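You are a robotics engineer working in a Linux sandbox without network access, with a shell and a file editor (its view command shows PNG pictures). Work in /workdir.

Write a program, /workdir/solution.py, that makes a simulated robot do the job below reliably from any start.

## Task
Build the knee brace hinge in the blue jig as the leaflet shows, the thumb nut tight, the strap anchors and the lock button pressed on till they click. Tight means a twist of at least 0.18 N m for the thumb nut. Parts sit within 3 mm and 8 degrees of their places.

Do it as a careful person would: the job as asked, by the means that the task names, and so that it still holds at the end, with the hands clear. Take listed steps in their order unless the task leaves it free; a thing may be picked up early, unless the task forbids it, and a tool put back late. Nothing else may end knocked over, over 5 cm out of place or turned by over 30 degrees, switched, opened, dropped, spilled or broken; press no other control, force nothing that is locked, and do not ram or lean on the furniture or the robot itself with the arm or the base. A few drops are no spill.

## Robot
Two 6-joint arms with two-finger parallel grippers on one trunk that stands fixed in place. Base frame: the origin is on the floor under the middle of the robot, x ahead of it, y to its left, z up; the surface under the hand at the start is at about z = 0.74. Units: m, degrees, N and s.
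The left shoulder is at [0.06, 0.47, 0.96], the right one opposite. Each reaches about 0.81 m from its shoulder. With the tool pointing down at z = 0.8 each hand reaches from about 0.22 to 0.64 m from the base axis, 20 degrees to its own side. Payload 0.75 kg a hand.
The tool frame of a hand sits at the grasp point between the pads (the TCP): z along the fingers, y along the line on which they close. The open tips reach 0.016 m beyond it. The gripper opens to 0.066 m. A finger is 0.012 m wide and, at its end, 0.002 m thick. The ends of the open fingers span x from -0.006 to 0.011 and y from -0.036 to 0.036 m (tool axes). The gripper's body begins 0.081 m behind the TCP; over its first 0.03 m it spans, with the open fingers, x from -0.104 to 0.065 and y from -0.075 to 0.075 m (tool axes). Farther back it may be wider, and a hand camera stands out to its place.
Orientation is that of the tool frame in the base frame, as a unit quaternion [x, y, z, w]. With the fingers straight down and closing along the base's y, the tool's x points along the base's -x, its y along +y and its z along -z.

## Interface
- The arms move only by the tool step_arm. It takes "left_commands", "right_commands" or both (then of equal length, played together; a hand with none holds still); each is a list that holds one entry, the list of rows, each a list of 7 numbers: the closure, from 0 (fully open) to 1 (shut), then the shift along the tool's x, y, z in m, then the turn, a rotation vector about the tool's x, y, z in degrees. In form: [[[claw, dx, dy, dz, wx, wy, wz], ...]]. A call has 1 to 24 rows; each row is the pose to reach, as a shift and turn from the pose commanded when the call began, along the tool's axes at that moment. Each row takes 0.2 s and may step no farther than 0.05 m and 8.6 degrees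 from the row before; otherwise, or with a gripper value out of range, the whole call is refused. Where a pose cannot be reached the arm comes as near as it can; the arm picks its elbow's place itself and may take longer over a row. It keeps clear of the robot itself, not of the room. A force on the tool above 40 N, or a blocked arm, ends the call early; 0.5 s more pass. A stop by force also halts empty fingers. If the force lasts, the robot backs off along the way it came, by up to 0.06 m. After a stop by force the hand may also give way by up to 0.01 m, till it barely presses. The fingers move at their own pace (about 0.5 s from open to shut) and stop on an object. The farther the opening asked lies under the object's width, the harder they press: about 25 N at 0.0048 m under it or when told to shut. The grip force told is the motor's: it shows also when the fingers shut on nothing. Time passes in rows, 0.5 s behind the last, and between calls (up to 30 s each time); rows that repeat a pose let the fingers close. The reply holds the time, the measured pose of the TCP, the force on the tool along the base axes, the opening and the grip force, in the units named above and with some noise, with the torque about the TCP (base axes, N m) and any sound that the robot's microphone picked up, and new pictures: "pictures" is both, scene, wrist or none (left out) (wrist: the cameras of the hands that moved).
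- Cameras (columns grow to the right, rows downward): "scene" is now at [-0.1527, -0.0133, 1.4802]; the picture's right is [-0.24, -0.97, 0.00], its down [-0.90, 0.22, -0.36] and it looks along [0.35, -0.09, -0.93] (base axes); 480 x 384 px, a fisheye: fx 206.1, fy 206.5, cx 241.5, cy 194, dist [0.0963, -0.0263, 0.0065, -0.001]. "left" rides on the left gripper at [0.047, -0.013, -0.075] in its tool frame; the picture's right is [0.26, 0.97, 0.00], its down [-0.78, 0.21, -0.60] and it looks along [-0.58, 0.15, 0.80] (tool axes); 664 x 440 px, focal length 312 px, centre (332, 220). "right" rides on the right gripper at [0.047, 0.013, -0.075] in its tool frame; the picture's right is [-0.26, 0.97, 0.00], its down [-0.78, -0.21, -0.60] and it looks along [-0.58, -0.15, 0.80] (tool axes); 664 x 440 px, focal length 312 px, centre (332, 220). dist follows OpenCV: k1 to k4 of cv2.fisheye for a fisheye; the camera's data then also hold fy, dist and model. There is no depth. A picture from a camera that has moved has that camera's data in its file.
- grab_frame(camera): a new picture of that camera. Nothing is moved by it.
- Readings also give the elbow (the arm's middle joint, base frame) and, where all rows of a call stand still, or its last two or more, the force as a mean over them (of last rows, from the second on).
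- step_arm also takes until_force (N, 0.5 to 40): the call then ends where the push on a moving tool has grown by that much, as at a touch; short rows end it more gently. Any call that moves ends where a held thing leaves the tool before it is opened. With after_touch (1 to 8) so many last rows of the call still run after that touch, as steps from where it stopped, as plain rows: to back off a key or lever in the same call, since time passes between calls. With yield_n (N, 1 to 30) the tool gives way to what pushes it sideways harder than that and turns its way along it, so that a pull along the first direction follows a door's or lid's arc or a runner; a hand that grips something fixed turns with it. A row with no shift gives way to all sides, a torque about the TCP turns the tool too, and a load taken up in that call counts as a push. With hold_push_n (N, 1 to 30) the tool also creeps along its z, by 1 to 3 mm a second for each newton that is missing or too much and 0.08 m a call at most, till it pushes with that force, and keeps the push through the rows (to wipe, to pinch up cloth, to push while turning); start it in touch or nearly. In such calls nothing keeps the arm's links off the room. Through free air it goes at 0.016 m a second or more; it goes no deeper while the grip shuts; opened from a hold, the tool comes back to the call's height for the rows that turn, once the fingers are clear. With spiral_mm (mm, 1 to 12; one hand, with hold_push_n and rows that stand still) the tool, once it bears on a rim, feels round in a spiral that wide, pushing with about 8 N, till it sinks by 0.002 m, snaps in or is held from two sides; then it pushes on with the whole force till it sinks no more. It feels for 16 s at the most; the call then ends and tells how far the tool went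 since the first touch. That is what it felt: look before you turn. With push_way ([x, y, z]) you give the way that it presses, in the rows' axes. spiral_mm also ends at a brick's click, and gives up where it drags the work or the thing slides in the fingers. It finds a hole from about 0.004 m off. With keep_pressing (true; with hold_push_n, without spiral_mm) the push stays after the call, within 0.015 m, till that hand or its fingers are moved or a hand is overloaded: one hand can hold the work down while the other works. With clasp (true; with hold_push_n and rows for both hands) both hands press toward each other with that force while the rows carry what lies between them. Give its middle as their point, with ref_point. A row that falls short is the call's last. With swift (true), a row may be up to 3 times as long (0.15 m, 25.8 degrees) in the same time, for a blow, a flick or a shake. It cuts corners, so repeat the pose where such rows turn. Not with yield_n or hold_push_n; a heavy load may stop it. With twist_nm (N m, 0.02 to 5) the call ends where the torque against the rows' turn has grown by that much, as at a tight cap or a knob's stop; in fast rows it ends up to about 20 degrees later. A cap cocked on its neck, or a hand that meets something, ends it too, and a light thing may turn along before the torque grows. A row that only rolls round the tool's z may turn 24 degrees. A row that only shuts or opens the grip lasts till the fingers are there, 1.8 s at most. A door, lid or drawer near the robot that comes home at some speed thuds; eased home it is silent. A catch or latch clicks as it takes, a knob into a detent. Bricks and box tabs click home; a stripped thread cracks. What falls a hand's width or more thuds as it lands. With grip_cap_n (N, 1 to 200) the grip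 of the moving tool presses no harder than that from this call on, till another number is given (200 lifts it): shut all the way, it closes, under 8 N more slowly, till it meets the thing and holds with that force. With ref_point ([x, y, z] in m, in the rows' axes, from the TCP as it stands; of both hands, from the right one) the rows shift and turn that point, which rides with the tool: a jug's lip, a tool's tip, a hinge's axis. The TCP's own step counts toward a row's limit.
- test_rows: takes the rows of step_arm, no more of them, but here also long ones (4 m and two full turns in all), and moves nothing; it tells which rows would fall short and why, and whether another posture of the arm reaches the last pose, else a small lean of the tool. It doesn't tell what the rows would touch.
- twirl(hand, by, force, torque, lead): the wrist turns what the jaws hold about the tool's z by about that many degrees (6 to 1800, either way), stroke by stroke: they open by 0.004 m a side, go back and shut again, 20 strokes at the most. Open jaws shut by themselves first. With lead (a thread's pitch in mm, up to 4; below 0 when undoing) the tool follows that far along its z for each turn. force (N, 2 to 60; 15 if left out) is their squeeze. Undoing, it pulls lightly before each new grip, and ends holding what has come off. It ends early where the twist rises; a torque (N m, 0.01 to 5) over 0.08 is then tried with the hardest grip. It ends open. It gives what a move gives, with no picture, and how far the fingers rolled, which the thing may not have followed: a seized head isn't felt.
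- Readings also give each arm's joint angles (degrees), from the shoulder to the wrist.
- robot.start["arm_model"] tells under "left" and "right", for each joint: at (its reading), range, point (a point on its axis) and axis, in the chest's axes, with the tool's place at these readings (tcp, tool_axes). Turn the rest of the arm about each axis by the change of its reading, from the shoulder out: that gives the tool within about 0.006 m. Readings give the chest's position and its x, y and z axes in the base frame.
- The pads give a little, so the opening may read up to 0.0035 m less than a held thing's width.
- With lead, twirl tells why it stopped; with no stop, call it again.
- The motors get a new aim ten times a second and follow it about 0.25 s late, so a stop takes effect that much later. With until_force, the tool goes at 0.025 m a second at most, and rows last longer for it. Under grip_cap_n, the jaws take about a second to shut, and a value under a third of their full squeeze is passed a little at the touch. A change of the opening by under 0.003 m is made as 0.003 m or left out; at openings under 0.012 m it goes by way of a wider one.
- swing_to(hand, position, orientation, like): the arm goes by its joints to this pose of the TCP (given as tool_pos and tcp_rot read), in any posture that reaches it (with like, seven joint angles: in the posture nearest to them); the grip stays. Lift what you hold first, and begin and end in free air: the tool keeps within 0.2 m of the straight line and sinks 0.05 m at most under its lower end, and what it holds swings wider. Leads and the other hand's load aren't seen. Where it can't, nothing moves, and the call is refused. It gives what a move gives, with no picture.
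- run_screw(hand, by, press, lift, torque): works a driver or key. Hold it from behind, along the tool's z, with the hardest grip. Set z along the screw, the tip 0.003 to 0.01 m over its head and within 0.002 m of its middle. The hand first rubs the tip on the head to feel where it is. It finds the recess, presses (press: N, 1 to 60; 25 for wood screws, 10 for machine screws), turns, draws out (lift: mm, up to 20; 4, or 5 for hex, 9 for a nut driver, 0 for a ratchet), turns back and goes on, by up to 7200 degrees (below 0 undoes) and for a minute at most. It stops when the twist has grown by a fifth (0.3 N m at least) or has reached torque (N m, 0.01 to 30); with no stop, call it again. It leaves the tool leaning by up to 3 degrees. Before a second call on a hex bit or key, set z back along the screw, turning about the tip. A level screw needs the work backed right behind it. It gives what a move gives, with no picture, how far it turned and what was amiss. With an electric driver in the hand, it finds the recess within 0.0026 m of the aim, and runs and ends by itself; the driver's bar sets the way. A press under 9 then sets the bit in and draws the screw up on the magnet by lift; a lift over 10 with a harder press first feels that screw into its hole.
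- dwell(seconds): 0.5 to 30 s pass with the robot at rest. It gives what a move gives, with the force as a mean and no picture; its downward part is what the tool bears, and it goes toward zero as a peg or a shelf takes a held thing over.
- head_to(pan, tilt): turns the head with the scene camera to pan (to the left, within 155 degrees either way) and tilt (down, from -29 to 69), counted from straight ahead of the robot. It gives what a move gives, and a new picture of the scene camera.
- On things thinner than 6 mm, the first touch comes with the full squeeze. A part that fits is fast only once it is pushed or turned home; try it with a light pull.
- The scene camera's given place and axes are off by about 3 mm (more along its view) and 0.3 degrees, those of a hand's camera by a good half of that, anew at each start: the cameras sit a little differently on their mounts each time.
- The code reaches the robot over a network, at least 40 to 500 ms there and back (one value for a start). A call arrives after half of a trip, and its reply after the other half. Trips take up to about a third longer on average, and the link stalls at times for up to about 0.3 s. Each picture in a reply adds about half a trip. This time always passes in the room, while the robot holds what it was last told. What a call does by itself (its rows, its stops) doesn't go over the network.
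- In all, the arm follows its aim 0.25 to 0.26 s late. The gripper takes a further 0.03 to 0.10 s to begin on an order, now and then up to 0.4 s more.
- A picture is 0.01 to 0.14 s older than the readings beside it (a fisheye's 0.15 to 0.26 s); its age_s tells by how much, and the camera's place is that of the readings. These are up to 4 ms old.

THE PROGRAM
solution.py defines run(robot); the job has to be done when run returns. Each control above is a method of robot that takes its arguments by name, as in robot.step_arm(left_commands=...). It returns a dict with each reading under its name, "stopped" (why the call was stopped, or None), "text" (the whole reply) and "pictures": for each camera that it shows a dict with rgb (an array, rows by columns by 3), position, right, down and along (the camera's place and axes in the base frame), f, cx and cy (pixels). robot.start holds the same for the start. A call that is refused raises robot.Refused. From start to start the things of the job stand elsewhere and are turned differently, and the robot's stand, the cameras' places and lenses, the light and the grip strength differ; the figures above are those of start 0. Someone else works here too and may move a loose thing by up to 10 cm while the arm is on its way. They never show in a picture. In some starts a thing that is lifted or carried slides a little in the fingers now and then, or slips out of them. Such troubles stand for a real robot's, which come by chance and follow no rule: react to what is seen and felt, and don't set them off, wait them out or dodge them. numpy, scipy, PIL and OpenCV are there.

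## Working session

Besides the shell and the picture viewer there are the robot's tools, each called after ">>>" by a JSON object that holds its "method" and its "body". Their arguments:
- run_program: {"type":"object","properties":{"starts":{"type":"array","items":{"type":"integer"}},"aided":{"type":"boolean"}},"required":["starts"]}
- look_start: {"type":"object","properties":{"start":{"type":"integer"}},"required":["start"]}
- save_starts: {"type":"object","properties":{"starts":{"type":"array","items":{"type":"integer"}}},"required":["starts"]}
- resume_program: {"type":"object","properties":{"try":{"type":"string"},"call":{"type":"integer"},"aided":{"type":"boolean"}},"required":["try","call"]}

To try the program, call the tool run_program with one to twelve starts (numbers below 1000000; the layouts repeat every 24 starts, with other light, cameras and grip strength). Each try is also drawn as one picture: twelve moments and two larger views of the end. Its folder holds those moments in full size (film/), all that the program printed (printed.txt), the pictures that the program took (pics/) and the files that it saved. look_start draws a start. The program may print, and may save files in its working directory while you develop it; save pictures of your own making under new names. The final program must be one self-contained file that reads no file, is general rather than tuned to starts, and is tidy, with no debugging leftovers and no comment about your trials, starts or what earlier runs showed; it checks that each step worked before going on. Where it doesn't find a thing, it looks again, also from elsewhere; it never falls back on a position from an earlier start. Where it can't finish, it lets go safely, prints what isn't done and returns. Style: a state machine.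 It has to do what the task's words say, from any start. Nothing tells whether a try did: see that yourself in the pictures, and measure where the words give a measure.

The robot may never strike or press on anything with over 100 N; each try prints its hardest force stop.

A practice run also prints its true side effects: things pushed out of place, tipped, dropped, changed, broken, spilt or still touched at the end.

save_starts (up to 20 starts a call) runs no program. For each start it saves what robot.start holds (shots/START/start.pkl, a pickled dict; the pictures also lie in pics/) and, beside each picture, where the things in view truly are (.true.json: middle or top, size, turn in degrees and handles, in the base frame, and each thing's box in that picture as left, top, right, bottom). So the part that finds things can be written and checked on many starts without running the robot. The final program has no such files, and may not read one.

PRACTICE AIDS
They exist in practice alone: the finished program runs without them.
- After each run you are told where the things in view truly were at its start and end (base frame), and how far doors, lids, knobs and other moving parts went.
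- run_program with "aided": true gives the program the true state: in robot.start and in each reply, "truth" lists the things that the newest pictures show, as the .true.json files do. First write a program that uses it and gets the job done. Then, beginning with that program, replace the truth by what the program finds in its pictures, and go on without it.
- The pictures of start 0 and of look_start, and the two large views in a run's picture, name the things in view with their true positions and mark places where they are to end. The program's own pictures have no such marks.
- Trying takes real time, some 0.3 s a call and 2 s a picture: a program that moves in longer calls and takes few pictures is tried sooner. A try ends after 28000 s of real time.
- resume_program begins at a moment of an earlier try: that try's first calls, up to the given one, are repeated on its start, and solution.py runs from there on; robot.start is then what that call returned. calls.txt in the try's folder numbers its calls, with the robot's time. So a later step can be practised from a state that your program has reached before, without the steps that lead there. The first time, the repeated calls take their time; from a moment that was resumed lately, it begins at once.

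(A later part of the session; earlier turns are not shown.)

```bash
cd /workdir && cat src/h_plan.py src/g_scene.py
```

```text
# ---------------------------------------------------------------- choosing grips

GRIP_POINT = np.array([3.9, 0, 11]) * MM
FINGER_SKIN = {side: np.vstack([solid.skin(spacing * MM) for solid, spacing in zip(FINGERS[side], (2, 6, 10))]) for side in (1, -1)}
BODY_SKIN = np.vstack([solid.skin(15 * MM) for solid in PALM + LENS])
LET_GO, NUT_OPENING, PRESS_OPENING = 3 * MM, 48 * MM, 13 * MM


def hand_skin(opening):
    return np.vstack([BODY_SKIN] + [FINGER_SKIN[side] + [0, side * opening / 2, 0] for side in (1, -1)])


class Relief:
    """The heights of all that stands on the table, a cell for each mm."""

    CORNER, SIZE, UNIT = np.array([0.2, -0.75]), np.array([800, 1500]), 0.5 * MM

    def __init__(self, things):
        self.maps = {0: np.zeros(self.SIZE[::-1], np.uint8)}
        pieces = [apply(thing.world(), solid.corners) for thing in things for solid in thing.kind.solids]
        for corners in sorted(pieces, key=lambda corners: corners[:, 2].max()):
            height = int(np.clip((corners[:, 2].max() - TABLE_Z) / self.UNIT + 0.5, 0, 255))
            fill_hull(self.maps[0], (corners[:, :2] - self.CORNER) / MM, height)

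    def heights(self, points, margin):
        """The top of all that is within margin mm of each point, seen from above."""
        if margin not in self.maps:
            self.maps[margin] = grown(self.maps[0], margin)
        x, y = np.clip(np.rint((points[:, :2] - self.CORNER) / MM), 0, self.SIZE - 1).astype(int).T
        return TABLE_Z + self.maps[margin][y, x] * self.UNIT

    def rise(self, points, margin):
        return (self.heights(points, margin) - points[:, 2]).max()


def posture_cost(arm, tool):
    """How awkward it is for an arm to come down to this pose; infinite if it can't."""
    cost = 0.0
    for height in (0, 0.04):
        q = (joints_for(arm.hand, raised(tool, height)) - arm.tool.errors[:6]) / DEG
        if (q < JOINT_LOW).any() or (q > JOINT_HIGH).any():
            return np.inf
        cost += max(0, q[1] - 77) / 3 + max(0, 36 - q[2]) / 12 + max(0, 20 - abs(q[4])) / 5 + (q[3] / 90) ** 2 / 2 + (q[5] / 90) ** 2 / 2
    return cost


def alike(place, kind):
    """The poses in which a thing of this kind looks as it does at place."""
    return [place @ yawed(angle * DEG) for angle in range(0, 360, kind.period or 8)]


def best_pick(arm, relief, places, hold, width):
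    """Of the poses that stand for the part, the one to take it by: (cost, pose, opening)."""
    best = (np.inf, None, None)
    for place in places:
        cost = posture_cost(arm, place @ hold)
        for room in (6, 3.5) if cost < best[0] else ():
            opening = min(FULL_OPENING, width + 2 * room * MM)
            points = apply(place @ hold, hand_skin(opening))
            if relief.rise(points, 1) < 0:
                near = sum(np.clip(relief.rise(points, margin) / MM + 1, 0, 4) for margin in (3, 5)) / 2
                best = min(best, (cost + near + (6 - room) / 2, place, opening), key=lambda option: option[0])
    return best


def best_seat(arm, relief, seats, hold, width, fall):
    """Of the poses that stand for the seat, the one to set the part in: (cost, pose, height at which to let go)."""
    best = (np.inf, None, None)
    for seat in seats:
        cost = posture_cost(arm, seat @ hold)
        if cost < best[0]:
            points = apply(seat @ hold, np.vstack([hand_skin(width), hand_skin(min(FULL_OPENING, width + 2 * LET_GO))]))
            drop = max(0.0, relief.rise(points, 2) + 1 * MM)
            if drop <= fall:
                best = min(best, (cost + drop / 0.003 + (drop / 0.008) ** 2, seat, drop), key=lambda option: option[0])
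    return best


# hold: the tool's pose in the part's frame. start, seat: the part's pose at both ends.
# skew: by how much the closing fingers turn the part.
Plan = namedtuple("Plan", "cost arm hold width start skew opening seat drop")


def plan_move(arms, relief, kind, start, seat, fall, skews=(0,)):
    """The best way for one of these arms to take a part from start to seat, where it may fall so far; or None."""
    best = None
    starts, seats = alike(start, kind), alike(seat, kind)
    for arm, (way, x, y, z, width), tilt, skew in itertools.product(arms, kind.grips, range(15, 56, 4), skews):
        hold = pose(np.array([x, y, z]) * MM, leaning(way * DEG, tilt * DEG)) @ pose(-GRIP_POINT)
        cost = tilt / 12 + np.hypot(x - kind.grips[0][1], y - kind.grips[0][2]) / 20 + abs(skew) / 3
        seat_cost, seat, drop = best_seat(arm, relief, seats, hold, width * MM, fall)
        if cost + seat_cost < (best.cost if best else np.inf):
            pick_cost, start, opening = best_pick(arm, relief, starts, yawed(skew * DEG) @ hold, (width + abs(skew) / 2) * MM)
            if cost + seat_cost + pick_cost < (best.cost if best else np.inf):
                best = Plan(cost + seat_cost + pick_cost, arm, hold, width * MM, start, skew * DEG, opening, seat, drop)
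    return best


def plan_relay(arms, relief, kind, start, seat, fall, spots):
    """The first half of the best way by one of these spots, where the part is set down and taken anew; or None."""
    best = (np.inf, None)
    outline = np.vstack([solid.skin(5 * MM) for solid in kind.solids])
    for spot, angle in itertools.product(spots, range(0, kind.period or 1, 15)):
        spot = spot @ yawed(angle * DEG)
        second = relief.rise(apply(spot, outline), 6) < 1 * MM and plan_move(arms, relief, kind, spot, seat, fall)
        first = second and second.cost < best[0] and plan_move(arms, relief, kind, start, spot, 3 * MM, (0, -10, 10, -20, 20))
        if first and first.cost + second.cost < best[0]:
            best = (first.cost + second.cost, first)
    return best[1]


def sweep(arm, relief, tool, centre, sense, opening):
    """How far a hand can swivel about the upright through centre, to the left (sense 1) or to the right (-1)."""
    skin = hand_skin(opening)
    for steps in range(14):
        turned = swivelled(tool, centre, sense * steps * 4 * DEG)
        if posture_cost(arm, turned) > 3.5 or relief.rise(apply(turned, skin), 1) > 0:
            break
    return (steps - 1) * 4 * DEG


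# hold: the tool's pose at the beginning of a stroke, from the nut's middle along the base's axes.
Stroke = namedtuple("Stroke", "arm hold angle")


def plan_stroke(arms, relief, nut):
    """The longest stroke by which one of these arms can turn the nut at this pose."""
    strokes = []
    for arm, tilt in itertools.product(arms, range(30, 56, 5)):
        centre = nut[:3, 3]
        tool = pose(centre + [0, 0, 20 * MM], leaning(heading_to(arm.hand, centre), tilt * DEG)) @ pose(-GRIP_POINT)
        left, right = (sweep(arm, relief, tool, centre, sense, NUT_OPENING) for sense in (1, -1))
        strokes.append(Stroke(arm, shifted(swivelled(tool, centre, left), -centre), left + right))
    return max(strokes, key=lambda stroke: stroke.angle)


# The lowest corners of the fingertips when the hand leans.
TIP_CORNER = np.array([8.8, 0, 16]) * MM
Press = namedtuple("Press", "cost arm hold")


def plan_press(arms, relief, place):
    """How to set the fingertips on a part at this pose, on both sides of its hole; or None."""
    presses = []
    for arm, way, tilt in itertools.product(arms, range(0, 360, 15), range(15, 56, 4)):
        hold = pose([0, 0, 15 * MM], leaning(way * DEG, tilt * DEG)) @ pose(-TIP_CORNER)
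        cost = posture_cost(arm, place @ hold) + tilt / 12
        if cost < np.inf and relief.rise(apply(raised(place, -2 * MM) @ hold, hand_skin(PRESS_OPENING)), 4) < 0:
            presses.append(Press(cost, arm, hold))
    return min(presses, key=lambda press: press.cost, default=None)


# ---------------------------------------------------------------- the leaflet

# A part's seat (mm): x and y in the frame of the part of step `on` (None: the jig), and z over the table.
# gate: how high above its seat it first meets a pin or a hole. within: how well it has to be in line there.
# fall: from how far above its seat it may be left to slide down. home: how much lower it is then screwed or pressed.
Step = namedtuple("Step", "name on x y z gate within fall home", defaults=[0])
HUB, THIGH_BAR, CALF_BAR, PLATE = 5, 7, 9, 11
STEPS = [Step("cuff", None, 0, y, top, 9, 0.9, 4) for y, top in NESTS] + [
    Step("pad", None, 0, 0, 12.2, 16.3, 0.9, 11),
    Step("hub", None, 0, 0, 22.2, 33.4, 0.8, 3),
    Step("washer", HUB, 0, 0, 28, 40, 0.55, 16),
    Step("thigh bar", HUB, 0, 0, 31, 37, 0.55, 8),
    Step("washer", HUB, 0, 0, 35, 33, 0.55, 16),
    Step("calf bar", HUB, 0, 0, 38, 30, 0.55, 8),
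    Step("washer", HUB, 0, 0, 42, 26, 0.55, 16),
    Step("plate", HUB, 0, 0, 45, 23, 0.55, 6),
    Step("green pin", PLATE, *PIN_HOLES["green pin"], 28.1, 25, 0.5, 12),
    Step("red pin", PLATE, *PIN_HOLES["red pin"], 28.1, 25, 0.5, 12),
    Step("nut", HUB, 0, 0, 60.3, 7.7, 0.5, 2, 7.3),
    Step("button", THIGH_BAR, 0, 55, 33, 7, 0.7, 2, 2),
] + [Step("anchor", k, 0, 0, top + 14, 8, 0.7, 2, 2) for k, (_, top) in enumerate(NESTS)]
BAR_CUFFS = {"thigh bar": (0, 1), "calf bar": (2, 3)}


# ---------------------------------------------------------------- keeping track of the table by sight

def level(shift, yaw):
    """Covariance for a thing that lies flat."""
    return spread(shift, 0.05 * DEG, yaw, 0.15 * MM)


LOOSE = level(4 * MM, 8 * DEG)
PATTERNS = {name: Pattern(kind.solids) for name, kind in KINDS.items() if kind.grips}


class Scene:
    def __init__(self, robot):
        self.belief = Belief()
        self.arms = {hand: Arm(robot, self.belief, hand) for hand in HANDS}
        self.things = []
        self.jig = self.tray = None

    def add(self, name, parent, local, cov, play):
        self.things.append(Thing(self.belief, name, parent, local, cov, play))
        return self.things[-1]

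    def calibrate(self, arm, shot):
        """Find how the camera sits on its mount from the outline of the fingers."""
        solids = [Solid(apply(place, solid.corners) / MM, solid.colour, solid.seen) for finger, place in arm.fingers() for solid in finger]
        wall = [([prism("table", oblong(3000, 3000), 500, 510, seen=False)], np.eye(4))]
        place, cov = self.belief.expect(arm.camera, arm.tool)
        fit = fit_thing(shot, solids, place, 2 * cov, wall)
        if fit.support > 0.35:
            self.belief.absorb(arm.camera, arm.tool, fit)
        return fit.support > 0.35

    def fit(self, arm, shot, solids, start, prior, thing=None, steady=False):
        """Fit solids in a shot amid all else. With steady, what stands on the table moves along with them."""
        view = inverse(arm.camera.world())
        hands = [(solids, view @ other.tool.world() @ place) for other in self.arms.values()
                 for solids, place in other.fingers() + [(PALM, np.eye(4))] * (other is not arm)]
        rest = [other for other in self.things if other is not thing and not other.lost]
        hands += [(other.kind.solids, view @ other.world()) for other in rest if isinstance(other.parent, Tool)]
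        standing = [(other.kind.solids, view @ other.world()) for other in rest if not isinstance(other.parent, Tool)]
        standing.append((TABLE, view @ pose([0.69, 0, TABLE_Z])))
        if not steady:
            return fit_thing(shot, solids, start, prior, hands + standing)
        back = inverse(view @ thing.world())
        return fit_thing(shot, solids, start, prior, hands, [(other, back @ place) for other, place in standing])

    def see_fixture(self, arm, shot, fixture):
        """Take the camera's pose from the jig or the tray."""
        place, cov = self.belief.expect(arm.camera, fixture)
        corners = apply(place, fixture.kind.solids[0].corners)
        if (shot.inside(shot.project(corners)) & (corners[:, 2] > 0.02)).sum() < 4:
            return False
        turning = both_halves(np.eye(3)) @ lever(place[:3, 3])
        prior = 2 * cov + turning @ spread(0.7 * MM, 0.3 * DEG) @ turning.T
        fits = [self.fit(arm, shot, fixture.kind.solids, place, prior, fixture, True)]
        draws = np.random.default_rng(0).multivariate_normal(np.zeros(6), cov + turning @ spread(1 * MM, 0.5 * DEG) @ turning.T, 6)
        for draw in draws:
            if fits[-1].support > 0.6 or not fits[0].count or fits[0].support > 0.45 and np.trace(cov[3:, 3:]) < DEG ** 2:
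                break
            fits.append(self.fit(arm, shot, fixture.kind.solids, nudge(place, draw), prior + cov, fixture, True))
        fit = max(fits, key=lambda f: f.support)
        LOG(f"  {arm.hand} {fixture.name} {fit.support:.2f} n{fit.count:.0f} tries {len(fits)}", shot, arm, fixture, fit)
        if fit.support < 0.42 or fit.count < 25:
            return False
        if self.belief.surprise(arm.camera, fixture, fit) > 25:
            arm.tool.forget(0.0)
        self.belief.absorb(arm.camera, fixture, fit)
        return True

    def see(self, arm, shot, thing, least=0.5):
        """Update a part's pose. Tells whether it is about where it was believed to be."""
        place, cov = self.belief.expect(arm.camera, thing)
        axes = both_halves(arm.camera.world()[:3, :3].T @ thing.outer()[:3, :3])
        play = axes @ thing.play @ axes.T
        fit = self.fit(arm, shot, thing.kind.solids, place, 2 * cov + 0.02 * play, thing)
        if fit.support < 0.75:
            wide = self.fit(arm, shot, thing.kind.solids, place, 2 * cov + play, thing)
            fit = wide if wide.count > 1.1 * fit.count and wide.support > fit.support else fit
        if thing.name == "hub" and thing.parent is None:
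            fit = self.best_turn(arm, shot, thing.kind, fit, 2 * cov + play, thing)
        LOG(f"  {arm.hand} {thing.name} {fit.support:.2f} n{fit.count:.0f}", shot, arm, thing, fit)
        if fit.support < least or fit.count < 8:
            return False
        if self.belief.surprise(arm.camera, thing, fit) > 20:
            thing.loosen(thing.play + np.diag([0, 0, 0, 0, 0, yaw_of(inverse(place) @ fit.place) ** 2]))
        self.belief.absorb(arm.camera, thing, fit)
        return True

    def best_turn(self, arm, shot, kind, fit, prior, thing=None):
        """A thing that is nearly round may fit better when turned."""
        turned = [self.fit(arm, shot, kind.solids, fit.place @ yawed(angle * DEG), prior, thing) for angle in range(18, 360, 18)]
        best = max(turned, key=lambda other: other.support)
        return best if best.support > fit.support + 0.02 else fit

    def photograph(self, arm):
        shot = arm.shot()
        shot.anchored = any([self.see_fixture(arm, shot, fixture) for fixture in (self.jig, self.tray)])
        return shot

    def look(self, arm, *things):
        shot = self.photograph(arm)
        return [self.see(arm, shot, thing) for thing in things]

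    def hidden(self, arm, shot):
        """For every second pixel, whether the camera's own fingers are in the way."""
        mask = np.zeros(shot.image[::2, ::2].shape[:2], np.uint8)
        fingers = [(solids, inverse(arm.camera.local) @ place) for solids, place in arm.fingers()]
        for piece in Sketch(shot, fingers).pieces:
            fill_hull(mask, piece[3] / 2, 1)
        return grown(mask, 3) > 0

    def discover(self, arm, shot, names, floor):
        """Parts of these names that stand in plain view on free ground up to floor high, as (name, fit), best first."""
        camera, hidden = arm.camera.world(), self.hidden(arm, shot)
        view = inverse(camera)
        places, relief = grid((0.3, 0.9), (-0.64, 0.64), 0.004, TABLE_Z), Relief(self.standing())
        places[:, 2] = relief.heights(places, 0)
        seen = apply(view, places)
        places = places[shot.inside(shot.project(seen)) & (seen[:, 2] > 0.03) & (np.linalg.norm(seen, axis=1) < 0.5)]
        places = places[relief.heights(places, 5) < np.minimum(places[:, 2], TABLE_Z + floor) + MM]
        prior = both_halves(view[:3, :3]) @ spread(5 * MM, 0.7 * DEG, 8 * DEG, 1.5 * MM) @ both_halves(camera[:3, :3])
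        found = []
        for name in names:
            kind = KINDS[name]
            for score, place in spot(shot, camera, hidden, PATTERNS[name], places, np.arange(0, kind.period or 1, 12) * DEG):
                fit = self.fit(arm, shot, kind.solids, view @ place, prior)
                if name == "hub" and fit.support > 0.5:
                    fit = self.best_turn(arm, shot, kind, fit, prior)
                outline = shot.project(apply(fit.place, np.vstack([solid.corners for solid in kind.solids])))
                cells = np.clip(outline / 2, 0, np.array(hidden.shape[::-1]) - 1).astype(int)
                plain = np.mean(shot.inside(outline) & ~hidden[cells[:, 1], cells[:, 0]])
                LOG(f"  ? {name} {place[:2, 3].round(3)} score {score:.2f} support {fit.support:.2f} n{fit.count:.0f} plain {plain:.2f}")
                if fit.support > 0.6 and plain > 0.8:
                    found.append((fit.support + 0.3 * score, name, fit))
        return [(name, fit) for _, name, fit in sorted(found, key=lambda entry: -entry[0])]

    def take_stock(self, arm, shot, wanted, floor=0.0):
        """Add to the known things those of the wanted names (a list, with repeats) that this shot shows."""
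        wanted = list(wanted)
        for thing in self.things:
            if thing.lost and thing.name in wanted and self.see(arm, shot, thing, 0.65):
                thing.lost = False
                wanted.remove(thing.name)
        for name, fit in self.discover(arm, shot, set(wanted), floor):
            place = arm.camera.world() @ fit.place
            ground = Relief(self.standing()).heights(place[None, :3, 3], 4)[0]
            if name in wanted and ground < TABLE_Z + floor + MM:
                wanted.remove(name)
                thing = self.add(name, None, pose([*place[:2, 3], ground], rot_z(yaw_of(place))), level(0.02, 10 * DEG), LOOSE)
                self.belief.absorb(arm.camera, thing, fit)
                LOG(f"  + {name} {thing.world()[:3, 3].round(3)} {yaw_of(thing.world()) / DEG:.0f}", shot, arm, thing, fit)

    def standing(self, *but):
        return [thing for thing in self.things if not (thing.lost or thing in but or isinstance(thing.parent, Tool))]


def grid(xs, ys, step, z):
    return np.array([(x, y, z) for x in np.arange(*xs, step) for y in np.arange(*ys, step)])
```

```bash
cd /workdir && cat src/b_models.py src/e_belief.py; cat dev/z_dev.py dev/build.py; cat /tmp/x.py
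```

```text
# ---------------------------------------------------------------- what the things look like (mm)

# Colour of each surface as a share of the table's (red, green, blue), and how much its brightness varies.
COLOURS = {
    "unknown": (0.6, 0.6, 0.6, 3.0), "table": (0.95, 0.95, 0.95, 0.12), "finger": (0.17, 0.17, 0.16, 0.5),
    "blue": (0.48, 0.67, 0.87, 0.18), "block": (1.08, 1.06, 0.98, 0.1), "block side": (0.5, 0.52, 0.52, 0.35),
    "steel": (0.5, 0.52, 0.55, 0.38), "wood": (0.73, 0.56, 0.36, 0.25), "navy": (0.19, 0.34, 0.66, 0.25),
    "black": (0.27, 0.27, 0.27, 0.27), "nylon": (1.0, 1.0, 0.91, 0.17), "bore": (0.55, 0.55, 0.5, 0.35),
    "alu": (0.95, 0.97, 0.95, 0.15), "hole": (0.35, 0.3, 0.25, 0.5), "teal": (0.35, 0.8, 0.8, 0.2),
    "orange": (1.1, 0.65, 0.35, 0.2), "grey": (0.75, 0.77, 0.77, 0.12), "grey side": (0.5, 0.5, 0.5, 0.25),
    "red": (0.86, 0.27, 0.24, 0.25), "green": (0.25, 0.65, 0.3, 0.25), "foam": (0.13, 0.17, 0.3, 0.3),
    "shell": (0.55, 0.56, 0.58, 0.18), "slot": (0.25, 0.25, 0.25, 0.3), "brass": (0.55, 0.38, 0.1, 0.35),
    "dark": (0.08, 0.07, 0.07, 0.5), "strip": (0.65, 0.65, 0.62, 0.4), "dark red": (0.35, 0.08, 0.07, 0.4),
}
SIGNS = list(itertools.product((1, -1), repeat=2))
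NESTS = ((195, 19), (105, 19), (-95, 26), (-175, 26))
WASHER_PEGS = ((28.5, -80), (28.5, -20), (-28.5, -20))
PIN_HOLES = {"green pin": (-18.6, 10.75), "red pin": (-18.6, -10.75)}


def jig_solids():
    solids = [prism("blue", oblong(121.6, 458, 0, 10), 0, 12.2)]
    for y, top in NESTS:
        outline = oblong(80, 37.8, 0, y)
        solids += [prism("block side", outline, 12.2, top), mark("block", outline, top)]
        pins = [(51.2, 0), (-51.2, 0)] + [(28 * s, 28.5 * t) for s, t in SIGNS]
        solids += [peg(a, y + b, 2.8, 12.2, top + 9, 2, 1.9) for a, b in pins]
    solids += [peg(38.1, 10.6 * s, 2.8, 12.2, 55.6, 2, 1.9) for s in (1, -1)]
    solids += [peg(23.15 * s, 23.15 * t, 2.8, 12.2, 28.5, 2, 1.9) for s, t in SIGNS]
    return solids + [prism("steel", ring(3.9, 51.8 * s, 10 + 221 * t), 12.2, 16.7) for s, t in SIGNS]


def tray_solids():
    solids = [prism("wood", oblong(110, 519.4, 1.5, 9.8), 0, 7.3), prism("wood", oblong(20, 62, -28.5, -102, 3), 7.3, 22)]
    solids += [prism("wood", oblong(94.5, 7, 0, y), 7.3, 18) for y in (110, 235)]
    for x, y in WASHER_PEGS + ((-4.8, -200),):
        solids += [prism("wood", ring(6, x, y), 7.3, 18), prism("steel", ring(3, x, y), 18, 23.3, seen=False)]
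    return solids


def tabbed(colour, radius, width, low, high):
    return [prism(colour, ring(radius), low, high), prism(colour, oblong(24, width, 32), low, high)]


def bar_solids(end, holes, label):
    outline = np.vstack([ring(11, 0, end - 11 * np.sign(end)), oblong(22, abs(end) - 11, 0, (end - 11 * np.sign(end)) / 2)])
    return [prism("alu", outline, 0, 4), prism("alu", ring(13.9), 0, 4.01), mark("hole", ring(4.5), 4),
            *[mark("hole", ring(4.75, 0, y), 4) for y in holes], mark(label, oblong(15.7, 39.7, 0, sum(holes) / 2), 4)]


def plate_solids():
    holes = [ring(3.45, *hole) for hole in (*PIN_HOLES.values(), (-21.5, 0))] + [ring(4.45)]
    return tabbed("grey side", 29, 14.1, 0, 8) + tabbed("grey", 29, 14.1, 8, 8.03) + [mark("hole", hole, 8, 2) for hole in holes]


def pin_solids(colour):
    head = stack(colour, (ring(5.2), 25), (ring(5.95), 25.7), (ring(5.95), 34.3), (ring(5.2), 35))
    return [head, prism("steel", ring(3), 0, 25)]


def cuff_solids():
    outline = oblong(94.9, 49.8, round_=12)
    return [prism("foam", outline, 0, 5.6), prism("shell", outline, 5.6, 11.5), peg(0, 0, 4.05, 11.5, 26, 2.9, 1.6),
            *[mark("slot", oblong(4, 34, x), 11.5) for x in (38, -38)]]


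def nut_solids():
    return [prism("black", ring(18, sides=12), 12, 24), prism("brass", ring(8.6, sides=24), 0, 12), mark("dark", ring(4.1), 24)]


def button_solids():
    return [prism("red", oblong(33.8, 21.9, round_=4), 4, 15), prism("red", oblong(29, 15.7), 0, 4), mark("dark red", ring(4.5), 15)]


def anchor_solids():
    return [prism("black", oblong(51.7, 27.8, round_=3.3), 3.5, 15), prism("black", oblong(49.8, 21.6), 0, 3.5),
            mark("dark", ring(4.5), 15), *[mark("strip", oblong(5.4, 22.2, x), 15) for x in (18.6, -18.6)]]


def finger_solids(side):
    """One finger of the shut gripper, in the tool's frame."""
    tip = [[x, y, 16] for x in (8.8, -1.07) for y in (-0.24, 1.27)]
    middle = [[-18, 4.28, -33], [-18, 17.87, -33], [18.89, 4.79, -33], [18.89, 21.77, -33]]
    back = list(itertools.product((-27, 21), (6, 27), (-57,)))
    knuckle = [[x, y, z] for x, z in ring(9, 19, -49) for y in (5, 28)]
    root = list(itertools.product((-27, 21), (6, 30), (-81,)))
    pieces = (tip + middle, middle + back, back + knuckle + root)
    return [Solid(np.multiply(piece, [1, side, 1]), "finger", seen=piece is pieces[0]) for piece in pieces]


FINGERS = {side: finger_solids(side) for side in (1, -1)}
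PALM = [prism("finger", oblong(50, 150, -2), -111, -81, seen=False), prism("finger", oblong(64, 64), -200, -111, seen=False),
        prism("finger", oblong(80, 50, -64), -150, -95, seen=False)]
LENS = [prism("finger", oblong(40, 60, 45), -105, -75, seen=False)]
TABLE = [prism("table", oblong(700, 1300), -20, 0, seen=False)]

# period: the turn in degrees after which a thing looks the same (0: round). grips: where the fingertips may take it,
# each as (direction of the hand in degrees, x, y, z, width between the fingers), the best ones first.
Kind = namedtuple("Kind", "solids period grips")
KINDS = {
    "jig": Kind(jig_solids(), 360, []),
    "tray": Kind(tray_solids(), 360, []),
    "cuff": Kind(cuff_solids(), 180, [(0, x, 0, 9, 50) for x in (0, -12, 12)]),
    "pad": Kind([prism("navy", ring(28.5), 0, 10)], 0, [(0, 0, 0, 8.5, 58)]),
    "hub": Kind(tabbed("black", 28.9, 13.7, 0, 5.7) + [peg(0, 0, 3.95, 5.7, 46, 2, 3.1)], 360,
                [(way, 0, 0, 36, 8) for way in range(-84, 85, 6)]),
    "washer": Kind([prism("nylon", ring(13), 0, 3), mark("bore", ring(4.5), 3)], 0, [(0, 0, 0, 2, 26)]),
    "thigh bar": Kind(bar_solids(221.6, (105, 195), "teal") + [peg(0, 55, 4, 4, 13, 2.4, 2.1)], 360,
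                      [(-90, 0, y, 2.5, 22) for y in (135, 125, 145, 155)]),
    "calf bar": Kind(bar_solids(-199.2, (-95, -175), "orange"), 360, [(90, 0, -y, 2.5, 22) for y in (135, 125, 115, 145, 160)]),
    "plate": Kind(plate_solids(), 360, [(way, 0, 0, 4.5, 58) for way in range(-66, 67, 6)]),
    "green pin": Kind(pin_solids("green"), 0, [(0, 0, 0, 31.5, 12)]),
    "red pin": Kind(pin_solids("red"), 0, [(0, 0, 0, 31.5, 12)]),
    "nut": Kind(nut_solids(), 30, [(15, 0, 0, 19, 35)]),
    "button": Kind(button_solids(), 180, [(0, 0, 0, 11.5, 22), (90, 0, 0, 11.5, 34)]),
    "anchor": Kind(anchor_solids(), 180, [(0, 0, 0, 11.5, 28), (90, 0, 0, 11.5, 52)]),
}


def squeezed(kind, opening):
    """A soft part as it looks between the fingers."""
    share = (opening - 0.5 * MM) / np.ptp(kind.solids[0].corners[:, 1])
    return kind._replace(solids=[Solid(solid.corners / MM * [1, share, 1], solid.colour) for solid in kind.solids])


TRAY_PLACES = [("washer", *at, 18) for at in WASHER_PEGS] + [
    ("plate", -4.8, -200, 18), ("green pin", -28.5, -80.8, 8), ("red pin", -28.5, -122.8, 8),
    ("thigh bar", 28.8, 45, 18), ("calf bar", -26.2, 250, 18)]


# ---------------------------------------------------------------- where everything is believed to be

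class Belief:
    """One Kalman filter over the arms' reading errors, the cameras' mounts and the poses of all things."""

    def __init__(self):
        self.cov = np.zeros((0, 0))
        self.members = []

    def enrol(self, member, cov):
        first = len(self.cov)
        self.cov = np.pad(self.cov, (0, len(cov)))
        self.cov[first:, first:] = cov
        self.members.append(member)
        return slice(first, len(self.cov))

    def restart(self, rows, cov):
        self.cov[rows] = 0
        self.cov[:, rows] = 0
        self.cov[rows, rows] = cov

    def relation(self, frame, thing):
        """The thing's pose in a frame, and how a step of that follows from the unknowns."""
        outer, inner = frame.world(), thing.world()
        slopes = thing.slopes(inner[:3, 3]) - frame.slopes(inner[:3, 3])
        return inverse(outer) @ inner, both_halves(outer[:3, :3].T) @ slopes

    def expect(self, frame, thing):
        place, slopes = self.relation(frame, thing)
        return place, slopes @ self.cov @ slopes.T

    def surprise(self, camera, thing, fit):
        """Squared distance, in standard deviations, of a fit from what was expected."""
        place, cov = self.expect(camera, thing)
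        pull = fit.pull + fit.weight @ gap(fit.place, place)
        step = cov @ np.linalg.solve(np.eye(6) + fit.weight @ cov, pull)
        return step @ np.linalg.solve(cov, step)

    def absorb(self, camera, thing, fit):
        total = np.zeros(len(self.cov))
        for _ in range(2):
            place, slopes = self.relation(camera, thing)
            gain = self.cov @ slopes.T @ np.linalg.inv(np.eye(6) + fit.weight @ slopes @ self.cov @ slopes.T)
            step = gain @ (fit.pull + fit.weight @ (gap(fit.place, place) + slopes @ total)) - total
            for member in self.members:
                member.correct(step[member.rows])
            total += step
        self.cov = self.cov - gain @ fit.weight @ slopes @ self.cov
        self.cov = (self.cov + self.cov.T) / 2


class Frame:
    """A pose that rides with a parent, or stands in the base frame."""

    def __init__(self, belief, parent, local, cov):
        self.belief, self.parent, self.local = belief, parent, local
        self.rows = belief.enrol(self, cov)

    def outer(self):
        return self.parent.world() if self.parent else np.eye(4)

    def world(self):
        return self.outer() @ self.local

    def slopes(self, point):
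        result = self.parent.slopes(point) if self.parent else np.zeros((6, len(self.belief.cov)))
        result[:, self.rows] = lever(point - self.world()[:3, 3]) @ both_halves(self.outer()[:3, :3])
        return result

    def correct(self, step):
        self.local = nudge(self.local, step)

    def loosen(self, cov):
        self.belief.cov[self.rows, self.rows] += cov


class Thing(Frame):
    """play is the covariance of how it may have moved unseen."""

    def __init__(self, belief, name, parent, local, cov, play):
        super().__init__(belief, parent, local, cov)
        self.name, self.kind, self.play = name, KINDS[name], play
        self.lost = False

    def put(self, parent, local, cov, play):
        self.parent, self.local, self.play, self.lost = parent, local, play, False
        self.kind = KINDS[self.name]
        self.belief.restart(self.rows, cov)

    def hand_over(self, parent, play):
        """From now on it rides with another parent."""
        self.local, slopes = self.belief.relation(parent, self)
        self.parent, self.play = parent, play
        self.belief.cov[self.rows] = slopes @ self.belief.cov
        self.belief.cov[:, self.rows] = self.belief.cov @ slopes.T


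class Tool:
    """The true pose of a hand, from the joint angles that go with its reading.

    The errors are: each joint's zero, the give of four joints under the arm's weight, the place of the arm's base,
    that of the hand on the wrist, and a rest that is forgotten as the hand moves on.
    """

    REST = spread(0.5 * MM, 0.14 * DEG)

    def __init__(self, belief, hand, q):
        self.belief, self.hand, self.q = belief, hand, q
        sizes = np.r_[np.array([0.7, 1.0, 1.5, 2.5, 2.0, 2.0]) * DEG, np.array([0.05, 0.1, 0.5, 0.5]) * DEG,
                      [1 * MM] * 3, [0.15 * DEG] * 3, [1 * MM] * 3, [0.4 * DEG] * 3, np.sqrt(np.diag(self.REST))]
        self.errors = np.zeros(len(sizes))
        self.rows = belief.enrol(self, np.diag(sizes ** 2))
        self.cached = None

    def model(self, q):
        """The true pose at these joint angles, and how a step of it follows from the errors."""
        tool, joints = forward(self.hand, q + self.errors[:6])
        load = (weight_torques(self.hand, q) - [0, 8.5, 3.8, 0, 0, 0])[1:5]
        slopes = np.c_[joints, joints[:, 1:5] * load, lever(tool[:3, 3] - shoulder(self.hand)), both_halves(tool[:3, :3]), np.eye(6)]
        return nudge(tool, slopes[:, 6:] @ self.errors[6:]), slopes

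    def joints(self, tool, near=None):
        """The joint angles that would be read with the hand truly at this pose."""
        aim = tool
        for _ in range(3):
            q = joints_for(self.hand, aim, None if near is None else near + self.errors[:6]) - self.errors[:6]
            aim = nudge(tool, -self.model(q)[1][:, 6:] @ self.errors[6:])
        return q

    def world(self):
        self.cached = self.cached or self.model(self.q)
        return self.cached[0]

    def slopes(self, point):
        result = np.zeros((6, len(self.belief.cov)))
        result[:, self.rows] = lever(point - self.world()[:3, 3]) @ self.cached[1]
        return result

    def correct(self, step):
        self.errors = self.errors + step
        self.cached = None

    def follow(self, q):
        moved = gap(forward(self.hand, q)[0], forward(self.hand, self.q)[0])
        self.q, self.cached = q, None
        self.forget(np.exp(-norm(moved[:3]) / 0.06 - norm(moved[3:]) / 0.5 - 0.01))

    def forget(self, keep):
        rest = slice(self.rows.stop - 6, self.rows.stop)
        self.errors[-6:] *= keep
        self.belief.cov[rest] *= keep
        self.belief.cov[:, rest] *= keep
        self.belief.cov[rest, rest] += (1 - keep ** 2) * self.REST
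        self.cached = None


# ======== DEV ONLY
import pickle, io, os, time, traceback
DEV = dict(calls=[], n=0, shot=None, im=None, t=0.0, cpu=time.process_time(), out=None)
np.set_printoptions(suppress=True, linewidth=200)

def say(text):
    if DEV['out'] is None: DEV['out'] = open('log.txt', 'w')
    DEV['out'].write(f"[{DEV['n']:3d} {DEV['t']:6.1f}] {text}\n"); DEV['out'].flush()

class Recorder:
    def __init__(s, robot): s.robot = robot; s.start = robot.start; s.Refused = robot.Refused
    def __getattr__(s, name):
        def call(**kw):
            reply = getattr(s.robot, name)(**kw); DEV['n'] += 1; DEV['t'] = reply.get('t', DEV['t'])
            if reply.get('truth'): DEV['truth'] = reply['truth']
            slim = dict(reply); slim['pictures'] = {c: {k: v for k, v in p.items() if k != 'rgb'} for c, p in reply.get('pictures', {}).items()}
            DEV['calls'].append((DEV['n'], name, kw, slim))
            extra = [l for l in reply['text'].split('\n') if l and not l.startswith(('t:', 'left', 'right', 'chest', 'head pan', 'truth', 'pictures')) and name != 'grab_frame']
            if extra or reply.get('stopped'): say(f"    ! {name} {reply.get('stopped')} {extra}"[:400])
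            return reply
        return call

class Pk(pickle.Pickler):
    def persistent_id(s, o):
        if isinstance(o, Recorder): return 'robot'
        if isinstance(o, type) and globals().get(o.__name__) is o: return 'class:' + o.__name__
        if type(o).__name__ == 'Kind': return next(('kind:' + n for n, k in KINDS.items() if k is o), None)
    def reducer_override(s, o):
        if not isinstance(o, type) and globals().get(type(o).__name__) is type(o) and not isinstance(o, tuple):
            return object.__new__(type(o)).__reduce_ex__(1)[:2] + (o.__dict__,)
        if isinstance(o, tuple) and hasattr(o, '_fields'): return type(o), tuple(o)
        return NotImplemented

def load_snapshot(path, robot):
    class Up(pickle.Unpickler):
        def persistent_load(s, i):
            return robot if i == 'robot' else KINDS[i[5:]] if i.startswith('kind:') else globals()[i[6:]]
    return Up(open(path, 'rb')).load()

def flush_overlay():
    if DEV['im'] is not None: cv2.imwrite(f"ov/{DEV['imn']:03d}.jpg", DEV['im'][::-1, ::-1], [1, 88]); DEV['im'] = None

def LOG(text, shot=None, arm=None, thing=None, fit=None, job=None, state=None, goal=None, point=None):
    if job is not None:
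        flush_overlay(); os.makedirs('snap', exist_ok=True)
        with open(f"snap/{DEV['n']:03d}_{state.__name__}.pkl", 'wb') as f: Pk(f).dump((job, state.__name__, DEV['n']))
        if state.__name__ == 'next_step': pickle.dump(DEV['calls'], open('calls.pkl', 'wb'))
        say(f"== {state.__name__} step {len(job.placed)} cpu {time.process_time() - DEV['cpu']:.0f} at {time.strftime('%H:%M:%S')}")
        if len(job.placed) >= DEV.get('stop', 99) or DEV['t'] > DEV.get('tmax', 2300): raise StopIteration
        return
    if goal is not None:
        p = GRIP_POINT if point is None else point; T = arm.tool.world(); way = -goal[:2, 0] / norm(goal[:2, 0]); R = np.array([[*way, 0], [-way[1], way[0], 0], [0, 0, 1]])
        text = f"  {text}: miss {(R @ (apply(T, p) - apply(goal, p)) / MM).round(1)} {(R @ gap(T, goal)[3:] / DEG).round(1)} F {(R @ arm.reply[arm.hand + '_force']).round(0)} open {arm.opening / MM:.1f}"
    if shot is not None:
        os.makedirs('ov', exist_ok=True)
        if shot is not DEV['shot']:
            flush_overlay(); DEV.update(shot=shot, imn=DEV['n'], im=np.clip(shot.image[..., ::-1] * 215, 0, 255).astype(np.uint8).copy())
        if DEV['im'] is not None:
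            th = [(thing.kind.solids, fit.place)] + [(s, inverse(arm.camera.local) @ p) for s, p in arm.fingers()] + [([prism('table', oblong(3000, 3000), 900, 910, False)], np.eye(4))]
            e = Sketch(shot, th).edges(5); col = (0, 200, 0) if thing.name in ('jig', 'tray') else (0, 0, 255)
            for p in shot.project(apply(fit.place, e.point)): cv2.circle(DEV['im'], tuple(np.rint(p * 16).astype(int).tolist()), 8, col, -1, cv2.LINE_AA, 4)
        place, cov = thing.belief.expect(arm.camera, thing); Rw = arm.camera.world()[:3, :3]
        text += f" d {(both_halves(Rw) @ gap(fit.place, place) / ([MM] * 3 + [DEG] * 3)).round(1)} s {thing.belief.surprise(arm.camera, thing, fit):.0f}"
        T = DEV.get('truth'); T = T.get('things', T) if isinstance(T, dict) else T
        if T and thing.name not in ('jig', 'tray'):
            W = arm.camera.world() @ fit.place; near = [t for t in T if thing.name.split()[0] in t['name'] and norm(np.subtract(t['centre'], W[:3, 3])) < 0.13]
            if near:
                t = min(near, key=lambda t: norm(np.subtract(t['centre'], W[:3, 3])))
                text += f" | seen {(W[:3, 3] / MM).round(1)} true {t['centre'][:2]} foot {t['foot_top_z'][0]} yaw {t['yaw']} tilt {t['tilt']}"
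    say(text)

def run(robot):
    robot = Recorder(robot); DEV.update(CONFIG)
    try:
        if DEV.get('snap') and robot.start['t'] > 5:
            job, state, DEV['n'] = load_snapshot(DEV['snap'], robot); state = getattr(job, DEV.get('state', state))
        else:
            job = Job(robot); state = job.start
        job.run(state)
    except StopIteration: pass
    except Exception:
        say(traceback.format_exc()); print(traceback.format_exc()[-600:])
    flush_overlay(); pickle.dump(DEV['calls'], open('calls.pkl', 'wb'))
    print('placed', len(job.placed), 't', DEV['t'], 'calls', DEV['n'], 'cpu', round(time.process_time() - DEV['cpu']))
"""build.py [final | key=value ...]"""
import sys,glob,re
src=''.join(open(f).read() for f in sorted(glob.glob('/workdir/src/[a-y]_*.py')))
if sys.argv[1:]==['final']:
    src=re.sub(r'(?m)^\s*LOG\(.*\n','',src); assert 'LOG' not in src
else:
    cfg={k:(int(v) if v.lstrip('-').isdigit() else v) for k,v in (a.split('=') for a in sys.argv[1:])}
    src+=open('/workdir/dev/z_dev.py').read()+f'\nCONFIG = {cfg!r}\n'
    if 'extra' in cfg: src+=open(cfg['extra']).read()
compile(src,'solution.py','exec'); open('/workdir/solution.py','w').write(src); print(len(src.splitlines()),'lines')
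Plan.__new__.__defaults__ = (0.0,)
Job.stroke = Job.origin = Job.stopover = Job.last_seen = Job.struck = None
Job.aside = np.zeros(3); Job.strokes = Job.stops = Job.upsets = 0; Arm.held_width = 0.0
```

>>> {"method": "run_program", "body": {"starts": [1], "aided": true}}

```text
start 1: the program ran to its end; ended at 80 s after 53 calls; force stops 0; side effects: none; picture: runs/022_start1/film.png
truly, at the start (base frame, m): round knee pad middle [0.74, 0.311, 0.745], turned -93.0 degrees; hinge hub middle [0.752, 0.439, 0.763], turned -98.0 degrees; nylon washer middle [0.436, -0.013, 0.759], turned -91.0 degrees; long thigh bar middle [0.439, 0.156, 0.764], turned -91.0 degrees; nylon washer middle [0.379, -0.012, 0.759], turned -91.0 degrees; short calf bar middle [0.384, 0.165, 0.76], turned -91.0 degrees; nylon washer middle [0.435, -0.073, 0.759], turned -91.0 degrees; angle plate middle [0.408, -0.193, 0.762], turned -91.0 degrees; green stop pin middle [0.378, -0.073, 0.765], turned -91.0 degrees; red stop pin middle [0.377, -0.115, 0.765], turned -91.0 degrees; padded cuff middle [0.441, 0.34, 0.753], turned -92.0 degrees; padded cuff middle [0.46, 0.477, 0.753], turned -93.0 degrees; padded cuff middle [0.431, -0.287, 0.753], turned -93.0 degrees; padded cuff middle [0.448, -0.414, 0.753], turned -83.0 degrees; thumb nut middle [0.658, -0.316, 0.752], turned -128.0 degrees; strap anchor middle [0.582, 0.363, 0.747], turned -102.0 degrees
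truly, at the end (base frame, m): round knee pad middle [0.74, 0.311, 0.745], turned -93.0 degrees; hinge hub middle [0.752, 0.439, 0.763], turned -98.0 degrees; long thigh bar middle [0.439, 0.156, 0.764], turned -91.0 degrees; short calf bar middle [0.384, 0.165, 0.76], turned -91.0 degrees; nylon washer middle [0.435, -0.073, 0.759], turned -91.0 degrees; angle plate middle [0.408, -0.193, 0.762], turned -91.0 degrees; padded cuff middle [0.591, 0.205, 0.772], turned -90.0 degrees; padded cuff middle [0.46, 0.477, 0.753], turned -93.0 degrees; padded cuff middle [0.431, -0.287, 0.753], turned -93.0 degrees; padded cuff middle [0.448, -0.414, 0.753], turned -83.0 degrees; thumb nut middle [0.658, -0.316, 0.752], turned -128.0 degrees; lock button middle [0.674, -0.442, 0.747], turned -70.0 degrees; strap anchor middle [0.582, 0.363, 0.747], turned -102.0 degrees; strap anchor middle [0.471, 0.408, 0.747], turned -85.0 degrees; strap anchor middle [0.526, -0.258, 0.747], turned -76.0 degrees; strap anchor middle [0.55, -0.371, 0.747], turned -91.0 degrees
placed 1 t 79.7 calls 53 cpu 8
```

```bash
cd /workdir && grep -v "  ? \| jig \| tray " runs/022_start1/log.txt | cut -c1-200 | tail -40; python3 dev/build.py snap=/workdir/runs/017_start3/snap/725_choose.pkl extra=/tmp/x.py; cp /tmp/x.py dev/x_shim.py; cp -r src /tmp/src_022
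```

```text
[ 11   21.3]   + cuff [0.456 0.473 0.74 ] 177 d [-0.  -0.1  0.1 -0.2 -0.  -0. ] s 0 | seen [456.  472.8 740.1] true [0.46, 0.477] foot 0.74 yaw -93.0 tilt 0
[ 11   21.3]   + anchor [0.579 0.359 0.74 ] 168 d [ 0.5 -0.1 -0.6 -0.   0.  -0. ] s 0 | seen [579.2 359.  739.4] true [0.582, 0.363] foot 0.74 yaw -102.0 tilt 0
[ 11   21.3]   + anchor [0.467 0.405 0.74 ] 5 d [ 0.4  0.  -1.  -0.   0.1 -0. ] s 0 | seen [467.4 404.8 739. ] true [0.471, 0.408] foot 0.74 yaw -85.0 tilt 0
[ 11   21.3]   + pad [0.739 0.307 0.74 ] 3 d [-0.9  0.2  0.6  0.1  0.4 -1.4] s 0 | seen [737.8 307.2 740.6] true [0.74, 0.311] foot 0.74 yaw -93.0 tilt 0
[ 11   21.3]   + hub [0.744 0.437 0.74 ] -8 d [-0.4 -0.1  0.3 -0.2  0.1  0.3] s 0 | seen [743.3 436.6 740.3] true [0.752, 0.439] foot 0.74 yaw -98.0 tilt 0
[ 25   44.6]   + anchor [ 0.521 -0.261  0.74 ] 14 d [ 0.2  0.4 -1.1 -0.   0.2 -0. ] s 0 | seen [ 521.4 -261.   738.9] true [0.526, -0.258] foot 0.74 yaw -76.0 tilt 0
[ 25   44.6] missing []
[ 25   44.6] == choose step 0 cpu 7 at 23:58:47
[ 25   44.6] plan cuff left cost 1.8 tilt 15 drop 0.0 relay False skew 0
[ 25   44.6] == pick step 0 cpu 7 at 23:58:47
[ 27   49.0]   left cuff 0.99 n224 d [-0.2 -0.1 -0.2 -0.1 -0.1 -0.2] s 1 | seen [436.  336.1 739.8] true [0.441, 0.34] foot 0.74 yaw -92.0 tilt 0
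[ 28   51.8]   hover: miss [-3.7 -1.1  9.6] [ 0.1  0.2 -0. ] F [-2.  1.  1.] open 62.0
[ 29   51.8]   left cuff 0.97 n200 d [ 0.2  0.3  0.1 -0.2 -0.3 -0.3] s 4 | seen [436.3 336.5 740.1] true [0.441, 0.34] foot 0.74 yaw -92.0 tilt 0
[ 30   53.0]   glide: miss [-2.7 -1.4  7.3] [-0.1  0.6  0.4] F [-2. -0.  1.] open 62.0
[ 31   54.0]   glide: miss [-1.7 -0.8  4.6] [-0.   0.6  0.7] F [-2.  0.  1.] open 62.0
[ 32   55.0]   glide: miss [-0.7 -0.4  2.9] [-0.1  0.5  0.6] F [-2.  1.  2.] open 62.0
[ 33   55.8]   glide: miss [-0.6 -0.3  1.6] [-0.1  0.4  0.4] F [-3.  0.  1.] open 62.0
[ 34   56.6]   glide: miss [0.3 0.1 0.7] [-0.1  0.5  0.5] F [-2.  1.  2.] open 62.0
[ 34   56.6]   grasp: miss [0.3 0.1 0.7] [-0.1  0.5  0.5] F [-2.  1.  2.] open 62.0
[ 35   58.2]   opening 49.1 of 50
[ 36   59.9] == place step 0 cpu 7 at 23:59:14
[ 38   63.3]   left cuff 0.93 n186 d [ 1.3  0.1  0.2 -0.6 -0.5  0.1] s 6 | seen [556.7 200.2 801. ] true [0.561, 0.204] foot 0.801 yaw -90.0 tilt 0
[ 39   65.8]   hover: miss [-0.  -3.2 10.7] [ 0.2 -0.1 -0.5] F [ 1. -0.  2.] open 49.1
[ 40   65.8]   left cuff 0.94 n189 d [-0.1  0.1  0.2  0.2  0.1  0.1] s 1 | seen [586.5 198.6 780.5] true [0.591, 0.202] foot 0.78 yaw -90.0 tilt 1
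[ 41   67.0]   glide: miss [-0.2 -1.2  6.6] [ 0.3 -0.1 -0.3] F [ 1. -0.  2.] open 49.1
[ 42   68.1]   glide: miss [-0.8 -1.   1.3] [ 0.3 -0.1 -0.4] F [ 0. -1.  0.] open 49.1
[ 43   69.0]   glide: miss [-0.9 -0.1 -1.1] [ 0.3  0.  -0.4] F [-0.  0.  0.] open 49.1
[ 44   70.9]   hover: miss [ 1.4 -0.6  9.5] [ 0.  -0.3 -0. ] F [ 1. -0.  1.] open 49.1
[ 45   71.9]   glide: miss [ 1.3 -0.6  4.9] [ 0.  -0.3 -0. ] F [ 0. -0.  0.] open 49.1
[ 46   72.9]   glide: miss [-0.2  0.5  0.3] [ 0.1 -0.3  0. ] F [ 1. -2. -0.] open 49.1
[ 47   74.3]   sink 10.8: miss [0.5 0.2 1.1] [ 0.2 -0.4 -0. ] F [ 0. -0.  1.] open 49.1
[ 48   75.1]   sink 1.1: miss [0.6 0.4 0.3] [ 0.1 -0.4 -0. ] F [0. 1. 3.] open 49.1
[ 49   75.1]   left cuff 0.94 n176 d [ 0.  -0.   0.   0.1  0.   0.1] s 0 | seen [587.  201.8 759.5] true [0.591, 0.205] foot 0.759 yaw -90.0 tilt 1
[ 49   75.1]   entered (-0.6, 0): miss [0.5 0.2 0.5] [ 0.4 -0.4  0.1] F [0. 1. 3.] open 49.1
[ 49   75.1] == release step 0 cpu 8 at 23:59:51
[ 51   77.7] == check step 0 cpu 8 at 23:59:55
[ 53   79.7]   left cuff 0.99 n195 d [ 0.3  0.1 -0.2 -0.1 -0.3 -0. ] s 1 | seen [587.5 201.7 758.8] true [0.591, 0.205] foot 0.759 yaw -90.0 tilt 0
[ 53   79.7] sits cuff [ 0.2  0.1 -0.1] tilt 0.2 turned 0.0
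[ 53   79.7] == next_step step 0 cpu 8 at 00:00:00
[ 53   79.7] == choose step 1 cpu 8 at 00:00:00
2035 lines
```

>>> {"method": "resume_program", "body": {"try": "017_start3", "call": 725, "aided": true}}

```text
start 3: the program ran to its end; ended at 1679 s after 199 calls; force stops 0; side effects: none; picture: runs/023_start3/film.png
truly, at the start (base frame, m): round knee pad middle [0.646, 0.34, 0.745], turned -89.0 degrees; hinge hub middle [0.699, 0.429, 0.763], turned -84.0 degrees; nylon washer middle [0.454, -0.035, 0.759], turned -94.0 degrees; long thigh bar middle [0.467, 0.134, 0.764], turned -94.0 degrees; nylon washer middle [0.398, -0.031, 0.759], turned -94.0 degrees; short calf bar middle [0.413, 0.146, 0.76], turned -94.0 degrees; nylon washer middle [0.45, -0.095, 0.759], turned -94.0 degrees; angle plate middle [0.415, -0.212, 0.762], turned -94.0 degrees; green stop pin middle [0.393, -0.091, 0.765], turned -94.0 degrees; red stop pin middle [0.39, -0.133, 0.765], turned -94.0 degrees; padded cuff middle [0.441, 0.339, 0.753], turned -90.0 degrees; padded cuff middle [0.4, 0.458, 0.753], turned -93.0 degrees; padded cuff middle [0.452, -0.327, 0.753], turned -83.0 degrees; padded cuff middle [0.458, -0.455, 0.753], turned -69.0 degrees; thumb nut middle [0.628, -0.289, 0.752], turned -53.0 degrees; lock button middle [0.665, -0.355, 0.747], turned -51.0 degrees
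truly, at the end (base frame, m): round knee pad middle [0.593, 0.01, 0.757], turned -152.0 degrees; long thigh bar middle [0.543, 0.134, 0.779], turned -101.0 degrees; short calf bar middle [0.505, -0.057, 0.758], turned -101.0 degrees; angle plate middle [0.525, 0.031, 0.78], turned -103.0 degrees; padded cuff middle [0.593, 0.208, 0.777], turned -98.0 degrees; padded cuff middle [0.588, 0.131, 0.777], turned -30.0 degrees; padded cuff middle [0.595, -0.166, 0.784], turned -90.0 degrees; padded cuff middle [0.593, -0.085, 0.779], turned -91.0 degrees; thumb nut middle [0.512, 0.033, 0.791], turned -80.0 degrees; lock button middle [0.665, -0.355, 0.747], turned -51.0 degrees; strap anchor middle [0.55, 0.361, 0.747], turned -116.0 degrees; strap anchor middle [0.59, 0.448, 0.747], turned -94.0 degrees; strap anchor middle [0.598, -0.344, 0.747], turned -91.0 degrees; strap anchor middle [0.569, -0.419, 0.747], turned -96.0 degrees
Not done: nut, button, anchor, anchor, anchor, anchor
placed 14 t 1678.7 calls 924 cpu 14
```

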